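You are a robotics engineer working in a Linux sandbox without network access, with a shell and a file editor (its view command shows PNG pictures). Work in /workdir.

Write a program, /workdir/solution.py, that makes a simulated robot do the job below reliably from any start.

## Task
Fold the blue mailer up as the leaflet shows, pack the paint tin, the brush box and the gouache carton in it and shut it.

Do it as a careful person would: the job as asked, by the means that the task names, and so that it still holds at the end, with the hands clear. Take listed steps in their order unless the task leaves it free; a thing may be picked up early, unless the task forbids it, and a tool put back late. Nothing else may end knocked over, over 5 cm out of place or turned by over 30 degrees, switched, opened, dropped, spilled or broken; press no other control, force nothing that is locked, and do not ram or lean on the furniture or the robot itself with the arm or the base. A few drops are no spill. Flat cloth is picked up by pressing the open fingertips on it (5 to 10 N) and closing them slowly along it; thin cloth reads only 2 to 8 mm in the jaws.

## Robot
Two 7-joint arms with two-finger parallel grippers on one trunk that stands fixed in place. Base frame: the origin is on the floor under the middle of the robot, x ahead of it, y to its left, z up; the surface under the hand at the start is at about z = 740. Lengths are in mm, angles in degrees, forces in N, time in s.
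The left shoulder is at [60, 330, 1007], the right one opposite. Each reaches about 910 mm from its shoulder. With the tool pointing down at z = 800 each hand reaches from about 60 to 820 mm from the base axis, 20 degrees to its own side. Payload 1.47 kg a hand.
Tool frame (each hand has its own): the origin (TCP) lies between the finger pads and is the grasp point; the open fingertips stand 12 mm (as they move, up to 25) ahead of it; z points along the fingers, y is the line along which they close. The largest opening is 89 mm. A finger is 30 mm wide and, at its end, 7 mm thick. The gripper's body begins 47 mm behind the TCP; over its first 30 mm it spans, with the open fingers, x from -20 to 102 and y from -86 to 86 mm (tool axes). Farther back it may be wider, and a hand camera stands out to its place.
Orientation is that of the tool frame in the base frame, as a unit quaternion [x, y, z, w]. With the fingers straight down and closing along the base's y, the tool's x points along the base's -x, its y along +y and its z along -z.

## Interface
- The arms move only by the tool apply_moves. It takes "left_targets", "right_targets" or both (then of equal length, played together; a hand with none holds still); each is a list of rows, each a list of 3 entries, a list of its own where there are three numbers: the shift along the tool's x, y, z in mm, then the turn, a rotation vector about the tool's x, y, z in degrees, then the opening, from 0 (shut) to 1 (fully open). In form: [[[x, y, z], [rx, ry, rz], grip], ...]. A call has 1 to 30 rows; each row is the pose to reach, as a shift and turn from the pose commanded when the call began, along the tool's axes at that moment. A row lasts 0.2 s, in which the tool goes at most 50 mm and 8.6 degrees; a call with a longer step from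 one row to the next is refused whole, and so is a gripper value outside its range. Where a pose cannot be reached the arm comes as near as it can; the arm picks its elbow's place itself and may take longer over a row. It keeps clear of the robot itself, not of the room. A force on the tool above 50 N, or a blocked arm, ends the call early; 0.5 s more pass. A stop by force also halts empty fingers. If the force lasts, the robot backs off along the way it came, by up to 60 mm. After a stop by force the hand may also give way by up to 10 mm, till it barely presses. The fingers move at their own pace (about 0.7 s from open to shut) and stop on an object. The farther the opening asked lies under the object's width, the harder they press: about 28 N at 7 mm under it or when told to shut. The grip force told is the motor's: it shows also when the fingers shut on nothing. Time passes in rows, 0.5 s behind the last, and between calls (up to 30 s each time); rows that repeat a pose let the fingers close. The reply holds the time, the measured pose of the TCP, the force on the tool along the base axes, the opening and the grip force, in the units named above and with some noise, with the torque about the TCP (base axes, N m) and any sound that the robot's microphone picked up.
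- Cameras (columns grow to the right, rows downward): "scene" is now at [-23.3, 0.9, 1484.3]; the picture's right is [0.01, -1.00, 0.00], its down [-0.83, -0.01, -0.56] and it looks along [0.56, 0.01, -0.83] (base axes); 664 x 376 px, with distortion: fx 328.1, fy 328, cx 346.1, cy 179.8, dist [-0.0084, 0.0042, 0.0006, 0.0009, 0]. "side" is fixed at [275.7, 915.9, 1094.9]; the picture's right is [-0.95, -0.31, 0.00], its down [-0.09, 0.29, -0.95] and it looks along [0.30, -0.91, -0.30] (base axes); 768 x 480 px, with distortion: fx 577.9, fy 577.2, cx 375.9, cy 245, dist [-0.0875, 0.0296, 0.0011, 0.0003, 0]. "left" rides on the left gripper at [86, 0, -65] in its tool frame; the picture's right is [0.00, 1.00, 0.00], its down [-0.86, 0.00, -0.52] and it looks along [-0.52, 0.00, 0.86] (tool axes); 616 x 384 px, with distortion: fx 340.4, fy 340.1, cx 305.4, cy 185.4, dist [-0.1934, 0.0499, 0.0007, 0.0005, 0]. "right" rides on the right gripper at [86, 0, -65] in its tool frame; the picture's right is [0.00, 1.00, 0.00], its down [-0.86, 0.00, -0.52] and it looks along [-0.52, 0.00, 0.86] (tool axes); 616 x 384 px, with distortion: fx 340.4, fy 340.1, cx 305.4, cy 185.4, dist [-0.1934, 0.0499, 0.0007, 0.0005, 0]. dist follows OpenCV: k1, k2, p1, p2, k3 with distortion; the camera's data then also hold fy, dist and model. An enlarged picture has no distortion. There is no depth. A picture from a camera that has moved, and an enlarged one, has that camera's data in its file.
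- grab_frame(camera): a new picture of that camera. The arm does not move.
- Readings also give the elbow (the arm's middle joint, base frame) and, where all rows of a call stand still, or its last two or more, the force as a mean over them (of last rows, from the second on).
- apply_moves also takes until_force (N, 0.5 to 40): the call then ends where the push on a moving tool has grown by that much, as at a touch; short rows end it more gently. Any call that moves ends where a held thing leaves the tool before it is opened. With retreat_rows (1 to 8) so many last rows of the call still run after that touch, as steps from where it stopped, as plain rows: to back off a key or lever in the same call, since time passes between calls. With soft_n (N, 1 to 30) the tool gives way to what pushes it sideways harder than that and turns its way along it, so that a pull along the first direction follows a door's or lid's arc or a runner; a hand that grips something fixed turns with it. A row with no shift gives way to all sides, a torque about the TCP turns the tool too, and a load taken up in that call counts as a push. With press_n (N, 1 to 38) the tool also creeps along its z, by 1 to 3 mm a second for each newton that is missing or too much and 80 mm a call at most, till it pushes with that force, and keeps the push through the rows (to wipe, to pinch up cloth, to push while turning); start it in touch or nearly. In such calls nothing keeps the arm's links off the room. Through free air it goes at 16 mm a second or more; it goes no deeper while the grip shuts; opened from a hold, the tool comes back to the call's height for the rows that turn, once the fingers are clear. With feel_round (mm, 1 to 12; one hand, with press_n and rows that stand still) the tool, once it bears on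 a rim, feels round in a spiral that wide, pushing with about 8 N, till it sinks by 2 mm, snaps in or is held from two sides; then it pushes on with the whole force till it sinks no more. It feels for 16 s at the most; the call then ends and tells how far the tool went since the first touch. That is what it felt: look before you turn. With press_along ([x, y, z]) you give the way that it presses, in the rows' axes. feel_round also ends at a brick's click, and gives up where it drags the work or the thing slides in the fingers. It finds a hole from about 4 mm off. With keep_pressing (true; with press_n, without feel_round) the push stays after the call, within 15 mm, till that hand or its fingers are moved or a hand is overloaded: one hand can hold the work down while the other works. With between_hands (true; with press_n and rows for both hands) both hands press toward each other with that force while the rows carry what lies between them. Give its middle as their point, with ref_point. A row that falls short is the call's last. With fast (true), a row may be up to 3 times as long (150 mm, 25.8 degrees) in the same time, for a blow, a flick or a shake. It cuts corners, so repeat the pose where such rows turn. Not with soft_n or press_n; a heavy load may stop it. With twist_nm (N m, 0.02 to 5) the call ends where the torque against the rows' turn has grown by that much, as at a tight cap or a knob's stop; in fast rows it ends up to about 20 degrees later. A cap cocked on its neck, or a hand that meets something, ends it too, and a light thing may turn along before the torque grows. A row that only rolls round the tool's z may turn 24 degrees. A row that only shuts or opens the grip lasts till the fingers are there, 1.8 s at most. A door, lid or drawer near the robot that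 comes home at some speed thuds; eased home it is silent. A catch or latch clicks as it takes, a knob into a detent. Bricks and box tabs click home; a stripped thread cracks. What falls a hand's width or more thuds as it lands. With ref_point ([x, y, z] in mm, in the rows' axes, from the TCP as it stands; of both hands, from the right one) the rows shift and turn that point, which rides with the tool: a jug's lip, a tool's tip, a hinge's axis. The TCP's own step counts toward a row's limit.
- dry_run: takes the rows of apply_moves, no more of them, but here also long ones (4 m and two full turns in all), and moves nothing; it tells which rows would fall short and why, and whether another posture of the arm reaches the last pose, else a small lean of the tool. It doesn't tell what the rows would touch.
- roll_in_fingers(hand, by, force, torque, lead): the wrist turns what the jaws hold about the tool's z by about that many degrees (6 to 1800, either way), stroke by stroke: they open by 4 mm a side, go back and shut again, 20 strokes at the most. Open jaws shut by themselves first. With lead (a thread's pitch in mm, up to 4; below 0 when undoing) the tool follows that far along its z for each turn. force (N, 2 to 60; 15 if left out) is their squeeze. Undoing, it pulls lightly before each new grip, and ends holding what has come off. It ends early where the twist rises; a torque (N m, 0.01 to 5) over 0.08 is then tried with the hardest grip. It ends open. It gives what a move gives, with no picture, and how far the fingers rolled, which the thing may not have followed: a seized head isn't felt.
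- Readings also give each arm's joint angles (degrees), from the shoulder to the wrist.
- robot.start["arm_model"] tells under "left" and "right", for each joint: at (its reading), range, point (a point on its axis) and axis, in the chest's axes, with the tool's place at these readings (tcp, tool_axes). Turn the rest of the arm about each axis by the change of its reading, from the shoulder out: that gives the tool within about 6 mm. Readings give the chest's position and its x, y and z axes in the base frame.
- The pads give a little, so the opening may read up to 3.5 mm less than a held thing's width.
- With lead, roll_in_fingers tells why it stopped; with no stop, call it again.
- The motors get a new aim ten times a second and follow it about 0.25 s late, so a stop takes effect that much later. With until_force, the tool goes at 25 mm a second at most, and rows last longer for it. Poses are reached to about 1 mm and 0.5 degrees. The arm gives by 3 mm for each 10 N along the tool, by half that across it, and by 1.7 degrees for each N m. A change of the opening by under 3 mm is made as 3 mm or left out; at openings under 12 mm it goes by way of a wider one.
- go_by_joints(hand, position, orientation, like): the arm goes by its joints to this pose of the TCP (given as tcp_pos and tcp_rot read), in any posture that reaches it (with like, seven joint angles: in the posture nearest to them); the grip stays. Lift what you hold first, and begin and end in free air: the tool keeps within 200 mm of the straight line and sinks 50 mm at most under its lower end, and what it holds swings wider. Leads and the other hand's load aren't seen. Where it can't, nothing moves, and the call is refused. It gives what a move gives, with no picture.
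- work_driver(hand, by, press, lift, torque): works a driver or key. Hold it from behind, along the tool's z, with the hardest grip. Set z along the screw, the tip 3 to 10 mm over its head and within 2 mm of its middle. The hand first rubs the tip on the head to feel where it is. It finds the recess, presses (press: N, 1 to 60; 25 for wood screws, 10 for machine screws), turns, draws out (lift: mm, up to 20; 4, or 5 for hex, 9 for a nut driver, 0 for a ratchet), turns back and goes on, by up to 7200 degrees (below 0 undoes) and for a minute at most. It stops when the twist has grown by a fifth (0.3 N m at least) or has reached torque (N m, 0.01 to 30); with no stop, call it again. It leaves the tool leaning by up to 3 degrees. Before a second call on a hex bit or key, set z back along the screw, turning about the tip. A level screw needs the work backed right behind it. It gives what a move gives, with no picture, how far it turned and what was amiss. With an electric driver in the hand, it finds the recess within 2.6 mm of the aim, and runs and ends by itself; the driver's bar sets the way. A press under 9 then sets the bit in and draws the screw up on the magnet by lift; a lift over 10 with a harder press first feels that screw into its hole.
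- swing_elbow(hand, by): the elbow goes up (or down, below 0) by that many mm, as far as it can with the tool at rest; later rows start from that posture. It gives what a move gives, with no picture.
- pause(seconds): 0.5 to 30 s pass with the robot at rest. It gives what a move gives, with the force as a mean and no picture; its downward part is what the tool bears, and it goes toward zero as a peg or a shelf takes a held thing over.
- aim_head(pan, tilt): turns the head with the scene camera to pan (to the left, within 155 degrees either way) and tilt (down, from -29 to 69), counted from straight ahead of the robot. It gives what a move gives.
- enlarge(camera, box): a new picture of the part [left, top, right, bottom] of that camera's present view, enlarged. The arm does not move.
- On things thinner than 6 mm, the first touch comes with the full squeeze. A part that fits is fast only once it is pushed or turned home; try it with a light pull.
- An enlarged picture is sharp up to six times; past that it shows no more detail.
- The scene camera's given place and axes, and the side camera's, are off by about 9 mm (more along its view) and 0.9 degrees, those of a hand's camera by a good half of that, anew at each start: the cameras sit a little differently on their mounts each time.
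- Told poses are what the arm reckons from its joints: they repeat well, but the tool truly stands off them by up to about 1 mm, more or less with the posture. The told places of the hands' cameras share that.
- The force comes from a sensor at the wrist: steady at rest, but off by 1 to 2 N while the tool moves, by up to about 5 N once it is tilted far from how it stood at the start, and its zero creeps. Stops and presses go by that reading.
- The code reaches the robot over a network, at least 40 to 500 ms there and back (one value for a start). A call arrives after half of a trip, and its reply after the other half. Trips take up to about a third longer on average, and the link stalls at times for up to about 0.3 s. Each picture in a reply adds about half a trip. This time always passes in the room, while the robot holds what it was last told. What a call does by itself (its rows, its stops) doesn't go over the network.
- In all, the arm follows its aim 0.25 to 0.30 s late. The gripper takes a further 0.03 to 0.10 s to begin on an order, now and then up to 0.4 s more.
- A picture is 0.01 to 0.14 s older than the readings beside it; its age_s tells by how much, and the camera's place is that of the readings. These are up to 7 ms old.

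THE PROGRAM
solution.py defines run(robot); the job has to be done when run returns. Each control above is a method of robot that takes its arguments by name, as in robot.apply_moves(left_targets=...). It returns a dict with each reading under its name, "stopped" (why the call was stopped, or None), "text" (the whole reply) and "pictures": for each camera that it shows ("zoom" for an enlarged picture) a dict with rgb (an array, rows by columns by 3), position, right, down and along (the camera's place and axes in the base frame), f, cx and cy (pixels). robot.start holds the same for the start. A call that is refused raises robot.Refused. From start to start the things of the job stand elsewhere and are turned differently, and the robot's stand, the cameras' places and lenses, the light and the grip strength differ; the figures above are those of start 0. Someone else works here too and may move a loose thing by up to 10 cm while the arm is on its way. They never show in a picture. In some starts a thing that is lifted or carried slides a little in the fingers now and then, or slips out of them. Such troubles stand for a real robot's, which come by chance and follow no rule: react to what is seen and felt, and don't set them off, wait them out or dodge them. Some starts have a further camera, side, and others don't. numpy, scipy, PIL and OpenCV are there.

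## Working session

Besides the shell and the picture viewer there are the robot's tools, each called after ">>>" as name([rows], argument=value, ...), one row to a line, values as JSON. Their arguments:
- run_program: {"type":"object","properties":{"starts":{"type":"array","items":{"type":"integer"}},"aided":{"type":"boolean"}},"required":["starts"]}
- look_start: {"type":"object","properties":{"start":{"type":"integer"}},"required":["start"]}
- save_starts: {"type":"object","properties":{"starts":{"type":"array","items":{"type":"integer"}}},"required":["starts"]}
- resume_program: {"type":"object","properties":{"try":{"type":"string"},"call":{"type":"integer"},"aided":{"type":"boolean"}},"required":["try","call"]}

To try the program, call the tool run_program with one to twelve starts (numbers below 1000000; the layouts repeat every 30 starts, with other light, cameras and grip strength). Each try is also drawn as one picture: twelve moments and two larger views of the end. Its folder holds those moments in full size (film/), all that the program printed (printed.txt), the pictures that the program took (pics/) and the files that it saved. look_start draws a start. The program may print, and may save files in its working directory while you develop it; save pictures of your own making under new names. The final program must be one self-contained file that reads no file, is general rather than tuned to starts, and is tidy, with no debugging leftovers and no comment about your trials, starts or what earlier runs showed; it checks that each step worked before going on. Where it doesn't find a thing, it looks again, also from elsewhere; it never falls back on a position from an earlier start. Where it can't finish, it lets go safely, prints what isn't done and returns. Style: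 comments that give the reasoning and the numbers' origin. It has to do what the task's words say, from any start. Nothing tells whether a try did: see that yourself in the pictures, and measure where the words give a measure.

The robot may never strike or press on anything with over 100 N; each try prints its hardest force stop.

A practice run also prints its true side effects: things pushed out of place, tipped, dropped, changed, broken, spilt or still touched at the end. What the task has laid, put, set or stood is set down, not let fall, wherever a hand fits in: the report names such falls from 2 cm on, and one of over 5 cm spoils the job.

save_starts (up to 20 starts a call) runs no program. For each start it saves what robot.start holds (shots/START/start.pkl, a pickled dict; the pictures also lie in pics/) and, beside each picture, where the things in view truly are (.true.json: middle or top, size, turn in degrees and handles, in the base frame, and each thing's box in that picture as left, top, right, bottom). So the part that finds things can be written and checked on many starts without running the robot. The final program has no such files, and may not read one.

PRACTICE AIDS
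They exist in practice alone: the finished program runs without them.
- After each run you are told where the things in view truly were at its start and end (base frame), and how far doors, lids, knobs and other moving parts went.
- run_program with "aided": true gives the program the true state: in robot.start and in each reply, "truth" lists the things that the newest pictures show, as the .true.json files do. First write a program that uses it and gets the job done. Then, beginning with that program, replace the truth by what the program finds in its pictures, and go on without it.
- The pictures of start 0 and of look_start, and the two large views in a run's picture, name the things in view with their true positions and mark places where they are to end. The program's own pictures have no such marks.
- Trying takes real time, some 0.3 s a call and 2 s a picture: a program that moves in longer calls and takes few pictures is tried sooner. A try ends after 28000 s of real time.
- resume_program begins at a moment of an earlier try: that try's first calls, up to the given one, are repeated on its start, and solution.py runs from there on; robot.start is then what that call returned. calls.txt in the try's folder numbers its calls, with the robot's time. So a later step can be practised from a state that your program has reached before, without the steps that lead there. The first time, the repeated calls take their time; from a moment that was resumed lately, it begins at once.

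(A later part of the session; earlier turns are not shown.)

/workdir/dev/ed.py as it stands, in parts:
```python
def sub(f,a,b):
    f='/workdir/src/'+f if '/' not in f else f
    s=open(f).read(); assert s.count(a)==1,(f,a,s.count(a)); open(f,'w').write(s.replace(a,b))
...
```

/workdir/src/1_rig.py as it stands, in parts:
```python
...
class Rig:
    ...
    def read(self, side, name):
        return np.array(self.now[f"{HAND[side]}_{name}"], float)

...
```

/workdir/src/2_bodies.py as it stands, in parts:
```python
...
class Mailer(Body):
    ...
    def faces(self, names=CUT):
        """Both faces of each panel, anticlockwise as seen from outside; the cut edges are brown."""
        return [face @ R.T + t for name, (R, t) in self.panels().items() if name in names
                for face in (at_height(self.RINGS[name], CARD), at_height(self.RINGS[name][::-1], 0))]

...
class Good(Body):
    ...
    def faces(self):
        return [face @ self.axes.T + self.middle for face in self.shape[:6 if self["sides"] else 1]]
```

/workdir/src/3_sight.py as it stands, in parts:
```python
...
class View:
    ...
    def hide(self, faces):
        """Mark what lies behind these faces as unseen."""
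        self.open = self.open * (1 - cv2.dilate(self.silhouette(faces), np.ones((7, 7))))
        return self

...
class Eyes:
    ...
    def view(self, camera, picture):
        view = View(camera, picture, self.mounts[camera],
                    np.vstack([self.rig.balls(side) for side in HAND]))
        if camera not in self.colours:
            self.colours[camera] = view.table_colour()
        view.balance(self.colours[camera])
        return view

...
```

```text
truly, parts that move: blue mailer front wall turns from 90 (shut) to 0 (open) degrees: 0 at the start, 0 to 105.7 on the way, 89.9 at the end; blue mailer right front ear turns from 90 (shut) to 0 (open) degrees: -0 at the start, -0 to 138.8 on the way, 89.5 at the end; blue mailer right inner wall turns from 90 (shut) to 0 (open) degrees: 0 at the start, 0 to 111.2 on the way, 92.4 at the end; blue mailer left front ear turns from 90 (shut) to 0 (open) degrees: -0 at the start, -0 to 135.4 on the way, 89.5 at the end; blue mailer right wall top turns from 90 (shut) to 0 (open) degrees: 0 at the start, 0 to 87.5 on the way, 87 at the end; blue mailer right outer wall turns from 90 (shut) to 0 (open) degrees: 0 at the start, 0 to 90.3 on the way, 89.6 at the end; blue mailer left outer wall turns from 90 (shut) to 0 (open) degrees: 0 at the start, 0 to 90.1 on the way, 89.6 at the end; blue mailer left wall top turns from 90 (shut) to 0 (open) degrees: 0 at the start, 0 to 98.1 on the way, 92.2 at the end
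   WALL 2 -14
Traceback (most recent call last):
  File "solution.py", line 2218, in run
    _run(r); print(angles())
    ~~~~^^^
  File "solution.py", line 2110, in run
    step(job)
    ~~~~^^^^^
  File "solution.py", line 2212, in f
    try: step(job)
         ~~~~^^^^^
  File "solution.py", line 1862, in pack
    found, place = find(job, good), job.box.place
                   ~~~~^^^^^^^^^^^
  File "solution.py", line 1790, in find
    return sight(job, good, wide)
  File "solution.py", line 1779, in sight
    view.hide(job.box.faces(["front"] + ["right outer wall"] * (inside and wide.camera == "right")))
                                        ~~~~~~~~~~~~~~~~~~~~~^~~~~~~~~~~~~~~~~~~~~~~~~~~~~~~~~~~~~
TypeError: can't multiply sequence by non-int of type 'numpy.bool'

start 65: the program crashed; ended at 623 s after 269 calls; force stops 0; side effects: none; picture: runs/096_start65/film.png
truly, at the start (base frame, mm): blue mailer middle [579.0, 260.0, 741.0], turned -72.0 degrees; paint tin middle [557.0, -137.0, 757.0], turned 12.0 degrees; blue mailer inside top [583.0, 261.0, 743.0], turned -72.0 degrees; brush box middle [572.0, -214.0, 757.0], turned 12.0 degrees; gouache carton middle [586.0, -279.0, 757.0], turned 12.0 degrees; goods board middle [571.0, -206.0, 744.0], turned 12.0 degrees; blue mailer front wall middle [488.0, 230.0, 741.0], turned to 0.0 degrees (shut 90.0, open 0.0); blue mailer left front ear middle [449.0, 351.0, 741.0], turned to -0.0 degrees (shut 90.0, open 0.0); blue mailer left outer wall middle [536.0, 391.0, 741.0], turned to 0.0 degrees (shut 90.0, open 0.0); blue mailer right front ear middle [529.0, 109.0, 741.0], turned to -0.0 degrees (shut 90.0, open 0.0); blue mailer left wall top middle [524.0, 427.0, 741.0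], turned to 0.0 degrees (shut 90.0, open 0.0); blue mailer left inner wall middle [512.0, 462.0, 741.0], turned to 0.0 degrees (shut 90.0, open 0.0); blue mailer right outer wall middle [622.0, 129.0, 741.0], turned to 0.0 degrees (shut 90.0, open 0.0); blue mailer back wall middle [670.0, 290.0, 741.0], turned to -0.0 degrees (shut 90.0, open 0.0); blue mailer left back ear middle [629.0, 410.0, 741.0], turned to 0.0 degrees (shut 90.0, open 0.0); blue mailer right wall top middle [634.0, 93.0, 741.0], turned to 0.0 degrees (shut 90.0, open 0.0)
truly, at the end (base frame, mm): blue mailer middle [456.0, 145.0, 741.0], turned -93.0 degrees; paint tin middle [557.0, -137.0, 757.0], turned 12.0 degrees; blue mailer inside top [460.0, 144.0, 743.0], turned -93.0 degrees; brush box middle [572.0, -214.0, 757.0], turned 12.0 degrees; gouache carton middle [586.0, -279.0, 757.0], turned 12.0 degrees; blue mailer left wall top middle [462.0, 245.0, 810.0], turned to 91.4 degrees (shut 90.0, open 0.0); blue mailer left lid wing middle [577.0, 256.0, 842.0], turned to -1.5 degrees (shut 90.0, open 0.0); blue mailer left front ear middle [428.0, 246.0, 775.0], turned to 89.5 degrees (shut 90.0, open 0.0); blue mailer left outer wall middle [462.0, 248.0, 776.0], turned to 89.6 degrees (shut 90.0, open 0.0); goods board middle [571.0, -206.0, 744.0], turned 12.0 degrees; blue mailer left inner wall middle [462.0, 241.0, 776.0], turned to 88.0 degrees (shut 90.0, open 0.0); blue mailer left back ear middle [496.0, 243.0, 775.0], turned to 89.5 degrees (shut 90.0, open 0.0); blue mailer right lid wing middle [564.0, 21.0, 843.0], turned to -1.3 degrees (shut 90.0, open 0.0); blue mailer front wall middle [395.0, 148.0, 776.0], turned to 89.7 degrees (shut 90.0, open 0.0); blue mailer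 right wall top middle [451.0, 45.0, 811.0], turned to 87.9 degrees (shut 90.0, open 0.0); blue mailer lid middle [570.0, 139.0, 843.0], turned to -56.3 degrees (shut 90.0, open 0.0)
truly, parts that move: blue mailer front wall turns from 90 (shut) to 0 (open) degrees: 0 at the start, 0 to 106.2 on the way, 89.7 at the end; blue mailer left front ear turns from 90 (shut) to 0 (open) degrees: -0 at the start, -0 to 136.7 on the way, 89.5 at the end; blue mailer left outer wall turns from 90 (shut) to 0 (open) degrees: 0 at the start, -0.1 to 90.3 on the way, 89.6 at the end; blue mailer right front ear turns from 90 (shut) to 0 (open) degrees: -0 at the start, -0.2 to 138.2 on the way, 89.5 at the end; blue mailer left wall top turns from 90 (shut) to 0 (open) degrees: 0 at the start, -0.1 to 98.1 on the way, 91.4 at the end; blue mailer left inner wall turns from 90 (shut) to 0 (open) degrees: 0 at the start, -0.1 to 110 on the way, 88 at the end; blue mailer right outer wall turns from 90 (shut) to 0 (open) degrees: 0 at the start, 0 to 90.4 on the way, 89.6 at the end; blue mailer back wall turns from 90 (shut) to 0 (open) degrees: -0 at the start, -0 to 91.4 on the way, 88.9 at the end
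   at call 120 BW=79 FW=88 LBE=81 LFE=79 RBE=83 RFE=81 lid=-8
Trouble in folding in the right ears: an ear still stands out.
Traceback (most recent call last):
  File "solution.py", line 2218, in run
    _run(r); print(angles())
    ~~~~^^^
  File "solution.py", line 2110, in run
    step(job)
    ~~~~^^^^^
  File "solution.py", line 2212, in f
    try: step(job)
         ~~~~^^^^^
  File "solution.py", line 1862, in pack
    found, place = find(job, good), job.box.place
                   ~~~~^^^^^^^^^^^
  File "solution.py", line 1790, in find
    return sight(job, good, wide)
  File "solution.py", line 1779, in sight
    view.hide(job.box.faces(["front"] + ["right outer wall"] * (inside and wide.camera == "right")))
                                        ~~~~~~~~~~~~~~~~~~~~~^~~~~~~~~~~~~~~~~~~~~~~~~~~~~~~~~~~~~
TypeError: can't multiply sequence by non-int of type 'numpy.bool'

start 66: the program crashed; ended at 462 s after 213 calls; force stops 0; side effects: none; picture: runs/096_start66/film.png
truly, at the start (base frame, mm): blue mailer middle [481.0, 225.0, 741.0], turned -81.0 degrees; paint tin middle [537.0, -127.0, 757.0], turned -58.0 degrees; blue mailer inside top [485.0, 225.0, 743.0], turned -81.0 degrees; brush box middle [471.0, -169.0, 757.0], turned -58.0 degrees; gouache carton middle [414.0, -204.0, 757.0], turned -58.0 degrees; goods board middle [477.0, -164.0, 744.0], turned -58.0 degrees; blue mailer right inner wall middle [513.0, 14.0, 741.0], turned to 0.0 degrees (shut 90.0, open 0.0); blue mailer back wall middle [576.0, 239.0, 741.0], turned to -0.0 degrees (shut 90.0, open 0.0); blue mailer right wall top middle [508.0, 51.0, 741.0], turned to 0.0 degrees (shut 90.0, open 0.0); blue mailer left back ear middle [555.0,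 365.0, 741.0], turned to 0.0 degrees (shut 90.0, open 0.0); blue mailer left outer wall middle [460.0, 361.0, 741.0], turned to 0.0 degrees (shut 90.0, open 0.0); blue mailer right front ear middle [407.0, 84.0, 741.0], turned to -0.0 degrees (shut 90.0, open 0.0); blue mailer left wall top middle [454.0, 399.0, 741.0], turned to 0.0 degrees (shut 90.0, open 0.0); blue mailer front wall middle [386.0, 210.0, 741.0], turned to 0.0 degrees (shut 90.0, open 0.0); blue mailer right outer wall middle [502.0, 88.0, 741.0], turned to 0.0 degrees (shut 90.0, open 0.0); blue mailer lid middle [669.0, 254.0, 741.0], turned to 0.0 degrees (shut 90.0, open 0.0)
truly, at the end (base frame, mm): blue mailer middle [456.0, 139.0, 741.0], turned -93.0 degrees; paint tin middle [537.0, -127.0, 757.0], turned -58.0 degrees; blue mailer inside top [460.0, 138.0, 743.0], turned -93.0 degrees; brush box middle [471.0, -169.0, 757.0], turned -58.0 degrees; gouache carton middle [414.0, -204.0, 757.0], turned -58.0 degrees; blue mailer left wall top middle [461.0, 239.0, 810.0], turned to 92.2 degrees (shut 90.0, open 0.0); goods board middle [477.0, -164.0, 744.0], turned -58.0 degrees; blue mailer left lid wing middle [576.0, 251.0, 843.0], turned to -1.2 degrees (shut 90.0, open 0.0); blue mailer left front ear middle [427.0, 240.0, 775.0], turned to 89.5 degrees (shut 90.0, open 0.0); blue mailer left outer wall middle [461.0, 242.0, 776.0], turned to 89.6 degrees (shut 90.0, open 0.0); blue mailer left inner wall middle [461.0, 235.0, 776.0], turned to 87.2 degrees (shut 90.0, open 0.0); blue mailer left back ear middle [495.0, 237.0, 775.0], turned to 89.5 degrees (shut 90.0, open 0.0); blue mailer right lid wing middle [564.0, 16.0, 843.0], turned to 0.0 degrees (shut 90.0, open 0.0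); blue mailer right wall top middle [451.0, 39.0, 811.0], turned to 89.3 degrees (shut 90.0, open 0.0); blue mailer front wall middle [395.0, 142.0, 776.0], turned to 89.6 degrees (shut 90.0, open 0.0); blue mailer lid middle [569.0, 133.0, 843.0], turned to -56.3 degrees (shut 90.0, open 0.0)
truly, parts that move: blue mailer right inner wall turns from 90 (shut) to 0 (open) degrees: 0 at the start, 0 to 111.2 on the way, 90.1 at the end; blue mailer back wall turns from 90 (shut) to 0 (open) degrees: -0 at the start, -0 to 95.8 on the way, 88.9 at the end; blue mailer right wall top turns from 90 (shut) to 0 (open) degrees: 0 at the start, 0 to 89.8 on the way, 89.3 at the end; blue mailer left back ear turns from 90 (shut) to 0 (open) degrees: 0 at the start, -45.9 to 138.1 on the way, 89.5 at the end; blue mailer left outer wall turns from 90 (shut) to 0 (open) degrees: 0 at the start, 0 to 90 on the way, 89.6 at the end; blue mailer right front ear turns from 90 (shut) to 0 (open) degrees: -0 at the start, -0.1 to 138.1 on the way, 89.5 at the end; blue mailer left wall top turns from 90 (shut) to 0 (open) degrees: 0 at the start, 0 to 98.1 on the way, 92.2 at the end; blue mailer front wall turns from 90 (shut) to 0 (open) degrees: 0 at the start, 0 to 106.2 on the way, 89.6 at the end
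Traceback (most recent call last):
  File "solution.py", line 2218, in run
    _run(r); print(angles())
    ~~~~^^^
  File "solution.py", line 2110, in run
    step(job)
    ~~~~^^^^^
  File "solution.py", line 2212, in f
    try: step(job)
         ~~~~^^^^^
  File "solution.py", line 1862, in pack
    found, place = find(job, good), job.box.place
                   ~~~~^^^^^^^^^^^
  File "solution.py", line 1790, in find
    return sight(job, good, wide)
  File "solution.py", line 1779, in sight
    view.hide(job.box.faces(["front"] + ["right outer wall"] * (inside and wide.camera == "right")))
                                        ~~~~~~~~~~~~~~~~~~~~~^~~~~~~~~~~~~~~~~~~~~~~~~~~~~~~~~~~~~
TypeError: can't multiply sequence by non-int of type 'numpy.bool'

start 67: the program crashed; ended at 435 s after 213 calls; force stops 0; side effects: none; picture: runs/096_start67/film.png
truly, at the start (base frame, mm): blue mailer middle [516.0, 285.0, 741.0], turned -71.0 degrees; paint tin middle [470.0, -146.0, 757.0], turned 8.0 degrees; blue mailer inside top [520.0, 286.0, 743.0], turned -71.0 degrees; brush box middle [481.0, -223.0, 757.0], turned 8.0 degrees; gouache carton middle [490.0, -289.0, 757.0], turned 8.0 degrees; goods board middle [480.0, -215.0, 744.0], turned 8.0 degrees; blue mailer right front ear middle [469.0, 133.0, 741.0], turned to -0.0 degrees (shut 90.0, open 0.0); blue mailer front wall middle [425.0, 253.0, 741.0], turned to 0.0 degrees (shut 90.0, open 0.0); blue mailer right outer wall middle [561.0, 155.0, 741.0], turned to 0.0 degrees (shut 90.0, open 0.0); blue mailer right inner wall middle [586.0, 84.0, 741.0], turned to 0.0 degrees (shut 90.0, open 0.0); blue mailer right wall top middle [574.0, 119.0, 741.0], turned to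 0.0 degrees (shut 90.0, open 0.0); blue mailer left front ear middle [384.0, 374.0, 741.0], turned to -0.0 degrees (shut 90.0, open 0.0); blue mailer right back ear middle [647.0, 196.0, 741.0], turned to 0.0 degrees (shut 90.0, open 0.0); blue mailer left outer wall middle [470.0, 415.0, 741.0], turned to 0.0 degrees (shut 90.0, open 0.0)
truly, at the end (base frame, mm): blue mailer middle [456.0, 143.0, 741.0], turned -93.0 degrees; paint tin middle [470.0, -146.0, 757.0], turned 8.0 degrees; blue mailer inside top [460.0, 143.0, 743.0], turned -93.0 degrees; brush box middle [481.0, -223.0, 757.0], turned 8.0 degrees; gouache carton middle [490.0, -289.0, 757.0], turned 8.0 degrees; goods board middle [480.0, -215.0, 744.0], turned 8.0 degrees; blue mailer left wall top middle [462.0, 243.0, 810.0], turned to 92.7 degrees (shut 90.0, open 0.0); blue mailer left lid wing middle [577.0, 254.0, 842.0], turned to -0.9 degrees (shut 90.0, open 0.0); blue mailer left front ear middle [428.0, 245.0, 775.0], turned to 89.5 degrees (shut 90.0, open 0.0); blue mailer left outer wall middle [462.0, 246.0, 776.0], turned to 89.6 degrees (shut 90.0, open 0.0); blue mailer left inner wall middle [462.0, 239.0, 776.0], turned to 86.7 degrees (shut 90.0, open 0.0); blue mailer left back ear middle [496.0, 241.0, 775.0], turned to 89.5 degrees (shut 90.0, open 0.0); blue mailer right lid wing middle [564.0, 19.0, 842.0], turned to 0.1 degrees (shut 90.0, open 0.0); blue mailer front wall middle [395.0, 146.0, 776.0], turned to 90.1 degrees (shut 90.0, open 0.0); blue mailer right wall top middle [451.0, 43.0, 811.0], turned to 88.6 degrees (shut 90.0, open 0.0); blue mailer lid middle [570.0, 137.0, 842.0], turned to -57.2 degrees (shut 90.0, open 0.0)
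truly, parts that move: blue mailer right front ear turns from 90 (shut) to 0 (open) degrees: -0 at the start, -0 to 137.5 on the way, 89.5 at the end; blue mailer front wall turns from 90 (shut) to 0 (open) degrees: 0 at the start, 0 to 105.5 on the way, 90.1 at the end; blue mailer right outer wall turns from 90 (shut) to 0 (open) degrees: 0 at the start, 0 to 90.4 on the way, 89.6 at the end; blue mailer right inner wall turns from 90 (shut) to 0 (open) degrees: 0 at the start, 0 to 116.6 on the way, 90.8 at the end; blue mailer right wall top turns from 90 (shut) to 0 (open) degrees: 0 at the start, 0 to 89.2 on the way, 88.6 at the end; blue mailer left front ear turns from 90 (shut) to 0 (open) degrees: -0 at the start, -0 to 136.5 on the way, 89.5 at the end; blue mailer right back ear turns from 90 (shut) to 0 (open) degrees: 0 at the start, -27.2 to 140.7 on the way, 89.5 at the end; blue mailer left outer wall turns from 90 (shut) to 0 (open) degrees: 0 at the start, 0 to 90.3 on the way, 89.6 at the end
   WALL 2 -9
Traceback (most recent call last):
  File "solution.py", line 2218, in run
    _run(r); print(angles())
    ~~~~^^^
  File "solution.py", line 2110, in run
    step(job)
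    ~~~~^^^^^
  File "solution.py", line 2212, in f
    try: step(job)
         ~~~~^^^^^
  File "solution.py", line 1862, in pack
    found, place = find(job, good), job.box.place
                   ~~~~^^^^^^^^^^^
  File "solution.py", line 1790, in find
    return sight(job, good, wide)
  File "solution.py", line 1779, in sight
    view.hide(job.box.faces(["front"] + ["right outer wall"] * (inside and wide.camera == "right")))
                                        ~~~~~~~~~~~~~~~~~~~~~^~~~~~~~~~~~~~~~~~~~~~~~~~~~~~~~~~~~~
TypeError: can't multiply sequence by non-int of type 'numpy.bool'

start 68: the program crashed; ended at 469 s after 223 calls; force stops 0; side effects: none; picture: runs/096_start68/film.png
truly, at the start (base frame, mm): blue mailer middle [535.0, 232.0, 741.0], turned -113.0 degrees; paint tin middle [696.0, -209.0, 757.0], turned -39.0 degrees; blue mailer inside top [539.0, 231.0, 743.0], turned -113.0 degrees; brush box middle [647.0, -270.0, 757.0], turned -39.0 degrees; gouache carton middle [605.0, -322.0, 757.0], turned -39.0 degrees; blue mailer right front ear middle [399.0, 151.0, 741.0], turned to -0.0 degrees (shut 90.0, open 0.0); blue mailer front wall middle [447.0, 269.0, 741.0], turned to 0.0 degrees (shut 90.0, open 0.0); blue mailer right outer wall middle [482.0, 105.0, 741.0], turned to 0.0 degrees (shut 90.0, open 0.0); blue mailer right wall top middle [468.0, 70.0, 741.0], turned to 0.0 degrees (shut 90.0, open 0.0); blue mailer right inner wall middle [453.0, 36.0, 741.0], turned to 0.0 degrees (shut 90.0, open 0.0); blue mailer right back ear middle [574.0, 78.0, 741.0], turned to 0.0 degrees (shut 90.0, open 0.0); blue mailer left front ear middle [497.0, 387.0, 741.0], turned to -0.0 degrees (shut 90.0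, open 0.0); blue mailer back wall middle [624.0, 195.0, 741.0], turned to -0.0 degrees (shut 90.0, open 0.0); goods board middle [652.0, -264.0, 744.0], turned -39.0 degrees; blue mailer left outer wall middle [588.0, 360.0, 741.0], turned to 0.0 degrees (shut 90.0, open 0.0); blue mailer left wall top middle [603.0, 395.0, 741.0], turned to 0.0 degrees (shut 90.0, open 0.0)
truly, at the end (base frame, mm): blue mailer middle [456.0, 138.0, 741.0], turned -93.0 degrees; paint tin middle [696.0, -209.0, 757.0], turned -39.0 degrees; blue mailer inside top [460.0, 138.0, 743.0], turned -93.0 degrees; brush box middle [647.0, -270.0, 757.0], turned -39.0 degrees; gouache carton middle [605.0, -322.0, 757.0], turned -39.0 degrees; blue mailer left wall top middle [461.0, 238.0, 810.0], turned to 91.4 degrees (shut 90.0, open 0.0); blue mailer left lid wing middle [576.0, 250.0, 842.0], turned to -2.1 degrees (shut 90.0, open 0.0); blue mailer left front ear middle [427.0, 240.0, 775.0], turned to 89.5 degrees (shut 90.0, open 0.0); blue mailer left outer wall middle [462.0, 241.0, 776.0], turned to 89.6 degrees (shut 90.0, open 0.0); blue mailer left inner wall middle [461.0, 234.0, 776.0], turned to 88.0 degrees (shut 90.0, open 0.0); blue mailer left back ear middle [496.0, 236.0, 775.0], turned to 89.5 degrees (shut 90.0, open 0.0); goods board middle [652.0, -264.0, 744.0], turned -39.0 degrees; blue mailer right lid wing middle [563.0, 14.0, 843.0], turned to 0.1 degrees (shut 90.0, open 0.0); blue mailer right wall top middle [451.0, 38.0, 811.0], turned to 89.1 degrees (shut 90.0, open 0.0); blue mailer front wall middle [395.0, 141.0, 776.0], turned to 89.7 degrees (shut 90.0, open 0.0); blue mailer right outer wall middle [451.0, 34.0, 776.0], turned to 89.6 degrees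 (shut 90.0, open 0.0)
truly, parts that move: blue mailer right front ear turns from 90 (shut) to 0 (open) degrees: -0 at the start, -0 to 141.1 on the way, 89.5 at the end; blue mailer front wall turns from 90 (shut) to 0 (open) degrees: 0 at the start, 0 to 103.8 on the way, 89.7 at the end; blue mailer right outer wall turns from 90 (shut) to 0 (open) degrees: 0 at the start, -0.1 to 90.3 on the way, 89.6 at the end; blue mailer right wall top turns from 90 (shut) to 0 (open) degrees: 0 at the start, 0 to 91.3 on the way, 89.1 at the end; blue mailer right inner wall turns from 90 (shut) to 0 (open) degrees: 0 at the start, 0 to 113.2 on the way, 90.3 at the end; blue mailer right back ear turns from 90 (shut) to 0 (open) degrees: 0 at the start, -24 to 138.7 on the way, 89.5 at the end; blue mailer left front ear turns from 90 (shut) to 0 (open) degrees: -0 at the start, -0.1 to 135.2 on the way, 89.5 at the end; blue mailer back wall turns from 90 (shut) to 0 (open) degrees: -0 at the start, -0 to 89.3 on the way, 88.9 at the end
   WALL 2 -31
Traceback (most recent call last):
  File "solution.py", line 2218, in run
    _run(r); print(angles())
    ~~~~^^^
  File "solution.py", line 2110, in run
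    step(job)
    ~~~~^^^^^
  File "solution.py", line 2212, in f
    try: step(job)
         ~~~~^^^^^
  File "solution.py", line 1862, in pack
    found, place = find(job, good), job.box.place
                   ~~~~^^^^^^^^^^^
  File "solution.py", line 1790, in find
    return sight(job, good, wide)
  File "solution.py", line 1779, in sight
    view.hide(job.box.faces(["front"] + ["right outer wall"] * (inside and wide.camera == "right")))
                                        ~~~~~~~~~~~~~~~~~~~~~^~~~~~~~~~~~~~~~~~~~~~~~~~~~~~~~~~~~~
TypeError: can't multiply sequence by non-int of type 'numpy.bool'

start 69: the program crashed; ended at 529 s after 261 calls; force stops 0; side effects: none; picture: runs/096_start69/film.png
truly, at the start (base frame, mm): blue mailer middle [527.0, 219.0, 741.0], turned -64.0 degrees; paint tin middle [665.0, -163.0, 757.0], turned -29.0 degrees; blue mailer inside top [530.0, 221.0, 743.0], turned -64.0 degrees; brush box middle [627.0, -231.0, 757.0], turned -29.0 degrees; gouache carton middle [594.0, -289.0, 757.0], turned -29.0 degrees; goods board middle [631.0, -224.0, 744.0], turned -29.0 degrees; blue mailer front wall middle [441.0, 177.0, 741.0], turned to 0.0 degrees (shut 90.0, open 0.0); blue mailer left front ear middle [385.0, 291.0, 741.0], turned to -0.0 degrees (shut 90.0, open 0.0); blue mailer right front ear middle [499.0, 63.0, 741.0], turned to -0.0 degrees (shut 90.0, open 0.0); blue mailer left outer wall middle [465.0, 343.0, 741.0], turned to 0.0 degrees (shut 90.0, open 0.0); blue mailer right inner wall middle [621.0, 28.0, 741.0], turned to 0.0 degrees (shut 90.0, open 0.0); blue mailer right outer wall middle [588.0, 96.0, 741.0], turned to 0.0 degrees (shut 90.0, open 0.0); blue mailer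 left wall top middle [448.0, 377.0, 741.0], turned to 0.0 degrees (shut 90.0, open 0.0); blue mailer right wall top middle [605.0, 62.0, 741.0], turned to 0.0 degrees (shut 90.0, open 0.0); blue mailer left inner wall middle [432.0, 410.0, 741.0], turned to 0.0 degrees (shut 90.0, open 0.0); blue mailer back wall middle [613.0, 262.0, 741.0], turned to -0.0 degrees (shut 90.0, open 0.0)
truly, at the end (base frame, mm): blue mailer middle [456.0, 139.0, 741.0], turned -93.0 degrees; paint tin middle [665.0, -163.0, 757.0], turned -29.0 degrees; blue mailer inside top [460.0, 139.0, 743.0], turned -93.0 degrees; brush box middle [627.0, -231.0, 757.0], turned -29.0 degrees; gouache carton middle [594.0, -289.0, 757.0], turned -29.0 degrees; blue mailer left wall top middle [461.0, 239.0, 810.0], turned to 93.0 degrees (shut 90.0, open 0.0); blue mailer left lid wing middle [576.0, 251.0, 843.0], turned to -1.0 degrees (shut 90.0, open 0.0); blue mailer left front ear middle [427.0, 241.0, 775.0], turned to 89.5 degrees (shut 90.0, open 0.0); blue mailer left outer wall middle [462.0, 243.0, 776.0], turned to 89.6 degrees (shut 90.0, open 0.0); blue mailer left inner wall middle [461.0, 235.0, 776.0], turned to 86.4 degrees (shut 90.0, open 0.0); blue mailer left back ear middle [496.0, 237.0, 775.0], turned to 89.5 degrees (shut 90.0, open 0.0); goods board middle [631.0, -224.0, 744.0], turned -29.0 degrees; blue mailer right lid wing middle [563.0, 15.0, 844.0], turned to 0.1 degrees (shut 90.0, open 0.0); blue mailer right wall top middle [451.0, 39.0, 811.0], turned to 87.9 degrees (shut 90.0, open 0.0); blue mailer front wall middle [394.0, 142.0, 776.0], turned to 89.7 degrees (shut 90.0, open 0.0); blue mailer lid middle [569.0, 133.0, 843.0], turned to -55.7 degrees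 (shut 90.0, open 0.0)
truly, parts that move: blue mailer front wall turns from 90 (shut) to 0 (open) degrees: 0 at the start, 0 to 105.9 on the way, 89.7 at the end; blue mailer left front ear turns from 90 (shut) to 0 (open) degrees: -0 at the start, -0.1 to 139.4 on the way, 89.5 at the end; blue mailer right front ear turns from 90 (shut) to 0 (open) degrees: -0 at the start, -0.3 to 139.1 on the way, 89.5 at the end; blue mailer left outer wall turns from 90 (shut) to 0 (open) degrees: 0 at the start, -0.1 to 90 on the way, 89.6 at the end; blue mailer right inner wall turns from 90 (shut) to 0 (open) degrees: 0 at the start, 0 to 121.6 on the way, 91.5 at the end; blue mailer right outer wall turns from 90 (shut) to 0 (open) degrees: 0 at the start, 0 to 90.4 on the way, 89.6 at the end; blue mailer left wall top turns from 90 (shut) to 0 (open) degrees: 0 at the start, 0 to 98.1 on the way, 93 at the end; blue mailer right wall top turns from 90 (shut) to 0 (open) degrees: 0 at the start, 0 to 90.1 on the way, 87.9 at the end
   WALL 2 -16
   at call 59 FW=58
Trouble in folding up the back wall: the right hand lost what it held.
   at call 140 BW=81 FW=88 LBE=80 LFE=81 RBE=82 RFE=81 lid=-9
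Trouble in folding in the right ears: an ear still stands out.
Traceback (most recent call last):
  File "solution.py", line 2218, in run
    _run(r); print(angles())
    ~~~~^^^
  File "solution.py", line 2110, in run
    step(job)
    ~~~~^^^^^
  File "solution.py", line 2212, in f
    try: step(job)
         ~~~~^^^^^
  File "solution.py", line 1862, in pack
    found, place = find(job, good), job.box.place
                   ~~~~^^^^^^^^^^^
  File "solution.py", line 1790, in find
    return sight(job, good, wide)
  File "solution.py", line 1779, in sight
    view.hide(job.box.faces(["front"] + ["right outer wall"] * (inside and wide.camera == "right")))
                                        ~~~~~~~~~~~~~~~~~~~~~^~~~~~~~~~~~~~~~~~~~~~~~~~~~~~~~~~~~~
TypeError: can't multiply sequence by non-int of type 'numpy.bool'

start 70: the program crashed; ended at 467 s after 214 calls; force stops 0; side effects: none; picture: runs/096_start70/film.png
truly, at the start (base frame, mm): blue mailer middle [532.0, 275.0, 741.0], turned -62.0 degrees; paint tin middle [623.0, -216.0, 757.0], turned -132.0 degrees; blue mailer inside top [536.0, 276.0, 743.0], turned -62.0 degrees; brush box middle [565.0, -164.0, 757.0], turned -132.0 degrees; gouache carton middle [515.0, -120.0, 757.0], turned -132.0 degrees; goods board middle [571.0, -170.0, 744.0], turned -132.0 degrees; blue mailer front wall middle [448.0, 229.0, 741.0], turned to 0.0 degrees (shut 90.0, open 0.0); blue mailer left front ear middle [388.0, 342.0, 741.0], turned to -0.0 degrees (shut 90.0, open 0.0); blue mailer right front ear middle [510.0, 117.0, 741.0], turned to -0.0 degrees (shut 90.0, open 0.0); blue mailer left outer wall middle [467.0, 396.0, 741.0], turned to 0.0 degrees (shut 90.0, open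 0.0); blue mailer left wall top middle [449.0, 429.0, 741.0], turned to 0.0 degrees (shut 90.0, open 0.0); blue mailer right outer wall middle [598.0, 153.0, 741.0], turned to 0.0 degrees (shut 90.0, open 0.0); blue mailer right inner wall middle [634.0, 87.0, 741.0], turned to 0.0 degrees (shut 90.0, open 0.0); blue mailer left inner wall middle [431.0, 462.0, 741.0], turned to 0.0 degrees (shut 90.0, open 0.0); blue mailer back wall middle [617.0, 320.0, 741.0], turned to -0.0 degrees (shut 90.0, open 0.0); blue mailer right wall top middle [616.0, 120.0, 741.0], turned to 0.0 degrees (shut 90.0, open 0.0)
truly, at the end (base frame, mm): blue mailer middle [456.0, 137.0, 741.0], turned -93.0 degrees; paint tin middle [623.0, -216.0, 757.0], turned -132.0 degrees; blue mailer inside top [460.0, 137.0, 743.0], turned -93.0 degrees; brush box middle [565.0, -164.0, 757.0], turned -132.0 degrees; gouache carton middle [515.0, -120.0, 757.0], turned -132.0 degrees; blue mailer left wall top middle [461.0, 237.0, 810.0], turned to 90.5 degrees (shut 90.0, open 0.0); blue mailer left lid wing middle [576.0, 249.0, 843.0], turned to -1.3 degrees (shut 90.0, open 0.0); blue mailer left front ear middle [427.0, 239.0, 775.0], turned to 89.5 degrees (shut 90.0, open 0.0); blue mailer left outer wall middle [462.0, 241.0, 776.0], turned to 89.6 degrees (shut 90.0, open 0.0); blue mailer left inner wall middle [461.0, 234.0, 776.0], turned to 88.9 degrees (shut 90.0, open 0.0); goods board middle [571.0, -170.0, 744.0], turned -132.0 degrees; blue mailer left back ear middle [496.0, 236.0, 775.0], turned to 89.5 degrees (shut 90.0, open 0.0); blue mailer right lid wing middle [564.0, 14.0, 843.0], turned to 0.1 degrees (shut 90.0, open 0.0); blue mailer right wall top middle [451.0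, 37.0, 811.0], turned to 87.9 degrees (shut 90.0, open 0.0); blue mailer front wall middle [395.0, 140.0, 776.0], turned to 89.9 degrees (shut 90.0, open 0.0); blue mailer right outer wall middle [451.0, 34.0, 776.0], turned to 89.6 degrees (shut 90.0, open 0.0)
truly, parts that move: blue mailer front wall turns from 90 (shut) to 0 (open) degrees: 0 at the start, 0 to 107 on the way, 89.9 at the end; blue mailer left front ear turns from 90 (shut) to 0 (open) degrees: -0 at the start, -0 to 135.7 on the way, 89.5 at the end; blue mailer right front ear turns from 90 (shut) to 0 (open) degrees: -0 at the start, -0.1 to 139.1 on the way, 89.5 at the end; blue mailer left outer wall turns from 90 (shut) to 0 (open) degrees: 0 at the start, -0.1 to 90 on the way, 89.6 at the end; blue mailer left wall top turns from 90 (shut) to 0 (open) degrees: 0 at the start, 0 to 98.1 on the way, 90.5 at the end; blue mailer right outer wall turns from 90 (shut) to 0 (open) degrees: 0 at the start, 0 to 90.4 on the way, 89.6 at the end; blue mailer right inner wall turns from 90 (shut) to 0 (open) degrees: 0 at the start, 0 to 111.4 on the way, 91.5 at the end; blue mailer left inner wall turns from 90 (shut) to 0 (open) degrees: 0 at the start, 0 to 109.2 on the way, 88.9 at the end
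Traceback (most recent call last):
  File "solution.py", line 2218, in run
    _run(r); print(angles())
    ~~~~^^^
  File "solution.py", line 2110, in run
    step(job)
    ~~~~^^^^^
  File "solution.py", line 2212, in f
    try: step(job)
         ~~~~^^^^^
  File "solution.py", line 1862, in pack
    found, place = find(job, good), job.box.place
                   ~~~~^^^^^^^^^^^
  File "solution.py", line 1790, in find
    return sight(job, good, wide)
  File "solution.py", line 1779, in sight
    view.hide(job.box.faces(["front"] + ["right outer wall"] * (inside and wide.camera == "right")))
                                        ~~~~~~~~~~~~~~~~~~~~~^~~~~~~~~~~~~~~~~~~~~~~~~~~~~~~~~~~~~
TypeError: can't multiply sequence by non-int of type 'numpy.bool'

start 71: the program crashed; ended at 582 s after 294 calls; force stops 3, the hardest at 50 N; side effects: none; picture: runs/096_start71/film.png
truly, at the start (base frame, mm): blue mailer middle [474.0, 235.0, 741.0], turned -126.0 degrees; paint tin middle [574.0, -245.0, 757.0], turned -123.0 degrees; blue mailer inside top [477.0, 232.0, 743.0], turned -126.0 degrees; brush box middle [509.0, -203.0, 757.0], turned -123.0 degrees; gouache carton middle [453.0, -166.0, 757.0], turned -123.0 degrees; goods board middle [516.0, -207.0, 744.0], turned -123.0 degrees; blue mailer front wall middle [396.0, 290.0, 741.0], turned to 0.0 degrees (shut 90.0, open 0.0); blue mailer back wall middle [552.0, 179.0, 741.0], turned to -0.0 degrees (shut 90.0, open 0.0); blue mailer left outer wall middle [554.0, 347.0, 741.0], turned to 0.0 degrees (shut 90.0, open 0.0); blue mailer left front ear middle [471.0, 393.0, 741.0], turned to -0.0 degrees (shut 90.0, open 0.0); blue mailer right outer wall middle [394.0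, 122.0, 741.0], turned to 0.0 degrees (shut 90.0, open 0.0); blue mailer left back ear middle [625.0, 283.0, 741.0], turned to 0.0 degrees (shut 90.0, open 0.0); blue mailer left wall top middle [577.0, 378.0, 741.0], turned to 0.0 degrees (shut 90.0, open 0.0); blue mailer right front ear middle [323.0, 186.0, 741.0], turned to -0.0 degrees (shut 90.0, open 0.0); blue mailer right lid wing middle [560.0, 28.0, 741.0], turned to 0.0 degrees (shut 90.0, open 0.0); blue mailer right back ear middle [477.0, 76.0, 741.0], turned to 0.0 degrees (shut 90.0, open 0.0)
truly, at the end (base frame, mm): blue mailer middle [455.0, 140.0, 741.0], turned -93.0 degrees; paint tin middle [574.0, -245.0, 757.0], turned -123.0 degrees; blue mailer inside top [459.0, 140.0, 743.0], turned -93.0 degrees; brush box middle [509.0, -203.0, 757.0], turned -123.0 degrees; gouache carton middle [453.0, -166.0, 757.0], turned -123.0 degrees; goods board middle [516.0, -207.0, 744.0], turned -123.0 degrees; blue mailer left wall top middle [461.0, 240.0, 810.0], turned to 92.5 degrees (shut 90.0, open 0.0); blue mailer left lid wing middle [575.0, 252.0, 843.0], turned to -1.5 degrees (shut 90.0, open 0.0); blue mailer left front ear middle [427.0, 242.0, 775.0], turned to 89.5 degrees (shut 90.0, open 0.0); blue mailer left outer wall middle [461.0, 244.0, 776.0], turned to 89.6 degrees (shut 90.0, open 0.0); blue mailer left inner wall middle [460.0, 236.0, 776.0], turned to 86.9 degrees (shut 90.0, open 0.0); blue mailer left back ear middle [495.0, 238.0, 775.0], turned to 89.5 degrees (shut 90.0, open 0.0); blue mailer right lid wing middle [563.0, 17.0, 843.0], turned to 0.2 degrees (shut 90.0, open 0.0); blue mailer right wall top middle [450.0, 40.0, 811.0], turned to 88.3 degrees (shut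 90.0, open 0.0); blue mailer front wall middle [394.0, 143.0, 776.0], turned to 89.8 degrees (shut 90.0, open 0.0); blue mailer lid middle [569.0, 134.0, 843.0], turned to -56.2 degrees (shut 90.0, open 0.0)
truly, parts that move: blue mailer front wall turns from 90 (shut) to 0 (open) degrees: 0 at the start, 0 to 105.7 on the way, 89.8 at the end; blue mailer back wall turns from 90 (shut) to 0 (open) degrees: -0 at the start, -0 to 93.8 on the way, 88.9 at the end; blue mailer left outer wall turns from 90 (shut) to 0 (open) degrees: 0 at the start, 0 to 90.1 on the way, 89.6 at the end; blue mailer left front ear turns from 90 (shut) to 0 (open) degrees: -0 at the start, -0 to 139.7 on the way, 89.5 at the end; blue mailer right outer wall turns from 90 (shut) to 0 (open) degrees: 0 at the start, 0 to 90.3 on the way, 89.6 at the end; blue mailer left back ear turns from 90 (shut) to 0 (open) degrees: 0 at the start, -64.3 to 138.8 on the way, 89.5 at the end; blue mailer left wall top turns from 90 (shut) to 0 (open) degrees: 0 at the start, -0.1 to 98.1 on the way, 92.5 at the end; blue mailer right front ear turns from 90 (shut) to 0 (open) degrees: -0 at the start, -0 to 136.8 on the way, 89.5 at the end
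   STOP 40 stopped in row 4 (right hand): the force on the tool passed its limit at 50 N (the readings are from after the stop); the commande
   at call 40 FW=19
Trouble in folding up the front wall: stopped in row 4 (right hand): the force on the tool passed its limit at 50 N (the readings are from after the stop); the commanded pose is now the measured one.
   STOP 65 stopped in row 7 (right hand): the force on the tool passed its limit at 50 N (the readings are from after the stop); the commande
   at call 65 FW=20
Trouble in folding up the front wall: stopped in row 7 (right hand): the force on the tool passed its limit at 50 N (the readings are from after the stop); the commanded pose is now the measured one.
   STOP 90 stopped in row 8 (right hand): the force on the tool passed its limit at 50 N (the readings are from after the stop); the commande
   at call 90 FW=20
Trouble in folding up the front wall: stopped in row 8 (right hand): the force on the tool passed its limit at 50 N (the readings are from after the stop); the commanded pose is now the measured one.
Traceback (most recent call last):
  File "solution.py", line 2218, in run
    _run(r); print(angles())
    ~~~~^^^
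  File "solution.py", line 2110, in run
    step(job)
    ~~~~^^^^^
  File "solution.py", line 2212, in f
    try: step(job)
         ~~~~^^^^^
  File "solution.py", line 1862, in pack
    found, place = find(job, good), job.box.place
                   ~~~~^^^^^^^^^^^
  File "solution.py", line 1790, in find
    return sight(job, good, wide)
  File "solution.py", line 1779, in sight
    view.hide(job.box.faces(["front"] + ["right outer wall"] * (inside and wide.camera == "right")))
                                        ~~~~~~~~~~~~~~~~~~~~~^~~~~~~~~~~~~~~~~~~~~~~~~~~~~~~~~~~~~
TypeError: can't multiply sequence by non-int of type 'numpy.bool'
```

```bash
cd /workdir; export OMP_NUM_THREADS=1; python3 - <<'E'
exec(open('dev/ed.py').read())
sub('6_pack.py','''    view.hide(job.box.faces(["front"] + ["right outer wall"] * (inside and wide.camera == "right")))
''','''    view.hide(job.box.faces(["front", "right outer wall"] if inside and wide.camera == "right" else ["front"]))
''')
E
dev/f.sh runs/096_start71 20 41; dev/f.sh runs/096_start71 108 122; cat dev/f.sh
```

```text
#!/bin/bash
# f.sh RUN from to [sed-extra]
awk -v a=$2 -v b=$3 '$1>=a && $1<=b' /workdir/runs/$1/trace.txt | sed "s/ lid=[-0-9]*//; s/ [LR]LW=[-0-9]*//g; $4" | cut -c1-160awk: fatal: cannot open file `/workdir/runs/runs/096_start71/trace.txt' for reading: No such file or directory
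awk: fatal: cannot open file `/workdir/runs/runs/096_start71/trace.txt' for reading: No such file or directory
```

```bash
cd /workdir; dev/f.sh 096_start71 24 41; echo; dev/f.sh 096_start71 106 122; echo; dev/f.sh 096_start70 24 42
```

```text
25 apply 40s |l -44,-143,7 F0,-0,-0 g0 |r -50,36,12 F-0,-0,0 g0 |  @-1,-1,1 -0
26 apply 43s |l -45,-143,7 F0,-0,0 g0 |r -51,36,5 F-0,-0,1 g0 |  @-1,-1,1 -0
27 apply 45s |l -45,-143,1 F-0,0,0 g0 |r -51,36,5 F-0,-0,0 g0 |  @-1,-1,1 -0
28 apply 46s |l -45,-143,1 F-0,-0,0 g0 |r -52,32,5 F0,2,6 g0 |  @-1,-2,1 -0
29 apply 48s |l -45,-143,1 F-0,0,0 g0 |r -53,30,4 F4,4,12 g0 |  @-2,-3,1 -0
30 apply 49s |l -45,-143,1 F0,-0,0 g0 |r -53,30,4 F2,6,16 g0 |  @-3,-4,1 -0
31 apply 51s |l -44,-143,1 F0,-0,0 g0 |r -53,29,4 F3,7,20 g0 |  @-3,-4,1 -0
32 apply 52s |l -44,-143,1 F0,-0,0 g0 |r -53,29,4 F-0,10,21 g0 |  @-2,-4,1 -0
33 apply 53s |l -44,-143,1 F0,0,0 g0 |r -53,29,4 F3,9,24 g0 |  @-2,-4,1 -0
34 apply 56s |l -45,-139,1 F-2,-17,10 g0 |r -53,29,4 F3,9,23 g0 |  @-3,-5,1 -0
35 apply 57s |l -44,-139,1 F-2,-18,6 g0 |r -53,29,4 F-1,9,22 g0 |  @-3,-5,1 -0
36 apply 58s |l -44,-139,1 F0,-19,5 g0 |r -53,29,4 F1,9,23 g0 |  @-2,-4,1 -0
37 apply 64s |l -44,-119,46 F4,-15,9 g0 |r -53,29,4 F0,9,23 g0 | FW=43 @-3,-4,1 -0
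38 apply 66s |l -44,-148,9 F0,-0,1 g0 |r -53,29,4 F1,8,23 g0 | FW=18 @-3,-4,1 -0
39 apply 67s |l -45,-142,9 F-1,-3,1 g0 |r -53,29,4 F1,9,23 g0 | FW=18 @-3,-4,1 -0
40 apply 68s |l -44,-140,9 F0,-0,0 g0 |r -53,29,6 F2,-0,3 g0 | FW=19 @-3,-1,2 1
41 apply 69s |l -44,-140,9 F0,-0,0 g0 |r -53,29,6 F2,-0,3 g0 | FW=19 @-3,-1,1 1

106 apply 184s |l -45,-144,7 F-0,-0,-0 g0 |r -50,35,13 F-1,0,0 g0 | FW=20 @-1,-0,1 0
107 apply 186s |l -45,-144,7 F-0,-0,-0 g0 |r -51,35,6 F-1,-0,1 g0 | FW=20 @-1,-0,1 0
108 apply 188s |l -45,-144,1 F0,-0,-0 g0 |r -51,35,6 F-0,-0,1 g0 | FW=20 @-1,-0,1 0
109 apply 189s |l -45,-144,1 F-0,-0,-0 g0 |r -52,32,5 F2,2,7 g0 | FW=20 @-2,-2,1 0
110 apply 191s |l -45,-144,1 F0,-0,-0 g0 |r -51,29,4 F2,4,11 g0 | FW=19 @-4,-4,1 0
111 apply 192s |l -45,-145,1 F-0,-1,-0 g0 |r -52,28,3 F3,5,15 g0 | FW=19 @-4,-5,1 0
112 apply 194s |l -45,-145,1 F0,-1,-0 g0 |r -52,27,3 F2,8,18 g1 | FW=19 @-4,-5,1 0
113 apply 195s |l -45,-145,1 F-0,-1,-0 g0 |r -51,27,3 F1,9,21 g1 | FW=19 @-4,-5,1 0
114 apply 196s |l -45,-145,1 F-0,-1,-0 g0 |r -51,27,3 F2,10,23 g1 | FW=19 @-4,-5,1 0
115 apply 199s |l -44,-141,0 F-0,-24,11 g0 |r -51,26,3 F0,9,22 g2 | FW=19 @-6,-1,1 0
116 apply 200s |l -44,-140,1 F-1,-16,4 g0 |r -51,26,3 F1,9,22 g2 | FW=20 @-5,-0,1 0
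117 apply 201s |l -44,-140,2 F-2,-22,6 g0 |r -51,27,3 F1,9,23 g2 | FW=20 @-5,-0,1 0
118 apply 202s |l -44,-140,2 F1,-19,5 g0 |r -52,27,3 F0,9,22 g2 | FW=20 @-5,-0,1 0
119 apply 204s |l -44,-139,3 F0,-20,6 g0 |r -52,27,3 F0,10,22 g2 | FW=21 @-5,0,1 0
120 apply 205s |l -44,-139,4 F-1,-19,6 g0 |r -51,27,3 F0,9,22 g2 | FW=23 @-5,0,1 0
121 apply 206s |l -44,-138,5 F-1,-19,6 g0 |r -51,27,3 F1,9,22 g2 | FW=24 @-5,0,1 0
122 apply 212s |l -45,-114,45 F0,-3,-2 g0 |r -51,27,3 F1,9,22 g2 | FW=54 @-5,0,1 0

24 apply 44s |l 45,29,27 F0,-0,1 g0 |r 45,-148,25 F0,-0,-0 g0 |  @0,-1,1 -0
26 apply 46s |l 46,28,12 F-0,0,0 g0 |r 46,-144,7 F0,0,0 g0 |  @0,-1,1 -0
27 apply 48s |l 45,29,4 F0,-0,1 g0 |r 46,-144,7 F-0,-0,0 g0 |  @0,-1,1 -0
28 apply 50s |l 45,29,4 F0,-0,1 g0 |r 46,-144,0 F0,-0,1 g0 |  @0,-1,1 -0
29 apply 51s |l 45,27,3 F-1,2,9 g0 |r 46,-144,0 F-0,-0,0 g0 |  @1,-2,1 -0
30 apply 53s |l 45,26,3 F-1,6,15 g0 |r 46,-144,0 F0,0,0 g0 |  @1,-2,1 -0
31 apply 54s |l 45,26,3 F-3,7,21 g0 |r 46,-144,0 F-0,-0,0 g0 |  @1,-2,1 -0
32 apply 56s |l 45,27,3 F-1,8,26 g0 |r 46,-145,0 F0,-0,0 g0 |  @1,-2,1 -0
33 apply 57s |l 45,26,3 F0,10,26 g0 |r 46,-145,0 F0,0,0 g0 |  @1,-2,1 -0
34 apply 58s |l 45,26,3 F-0,9,28 g0 |r 46,-145,0 F0,0,0 g0 |  @1,-2,1 -0
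35 apply 61s |l 45,26,3 F-0,10,27 g0 |r 45,-138,0 F4,-16,9 g0 |  @1,-2,1 -0
36 apply 62s |l 45,26,3 F-0,10,27 g0 |r 45,-138,0 F1,-17,7 g0 |  @1,-2,1 -0
37 apply 64s |l 45,26,3 F-0,10,27 g0 |r 45,-138,0 F1,-18,6 g0 |  @1,-2,1 -0
38 apply 65s |l 45,27,3 F-0,10,27 g0 |r 45,-137,0 F2,-21,6 g0 |  @1,-2,1 -0
39 apply 66s |l 45,26,3 F-0,10,27 g0 |r 45,-137,0 F-1,-18,4 g0 |  @1,-2,1 -0
40 apply 73s |l 45,27,3 F-0,10,27 g0 |r 45,-116,47 F-0,-12,7 g0 | FW=45 @1,-2,1 -0
41 apply 75s |l 45,26,3 F-1,9,28 g0 |r 45,-148,9 F0,-0,0 g0 | FW=20 @1,-2,1 -0
42 apply 76s |l 45,26,3 F-1,9,28 g0 |r 45,-140,8 F-0,-0,-0 g0 | FW=20 @1,-2,1 -0
```

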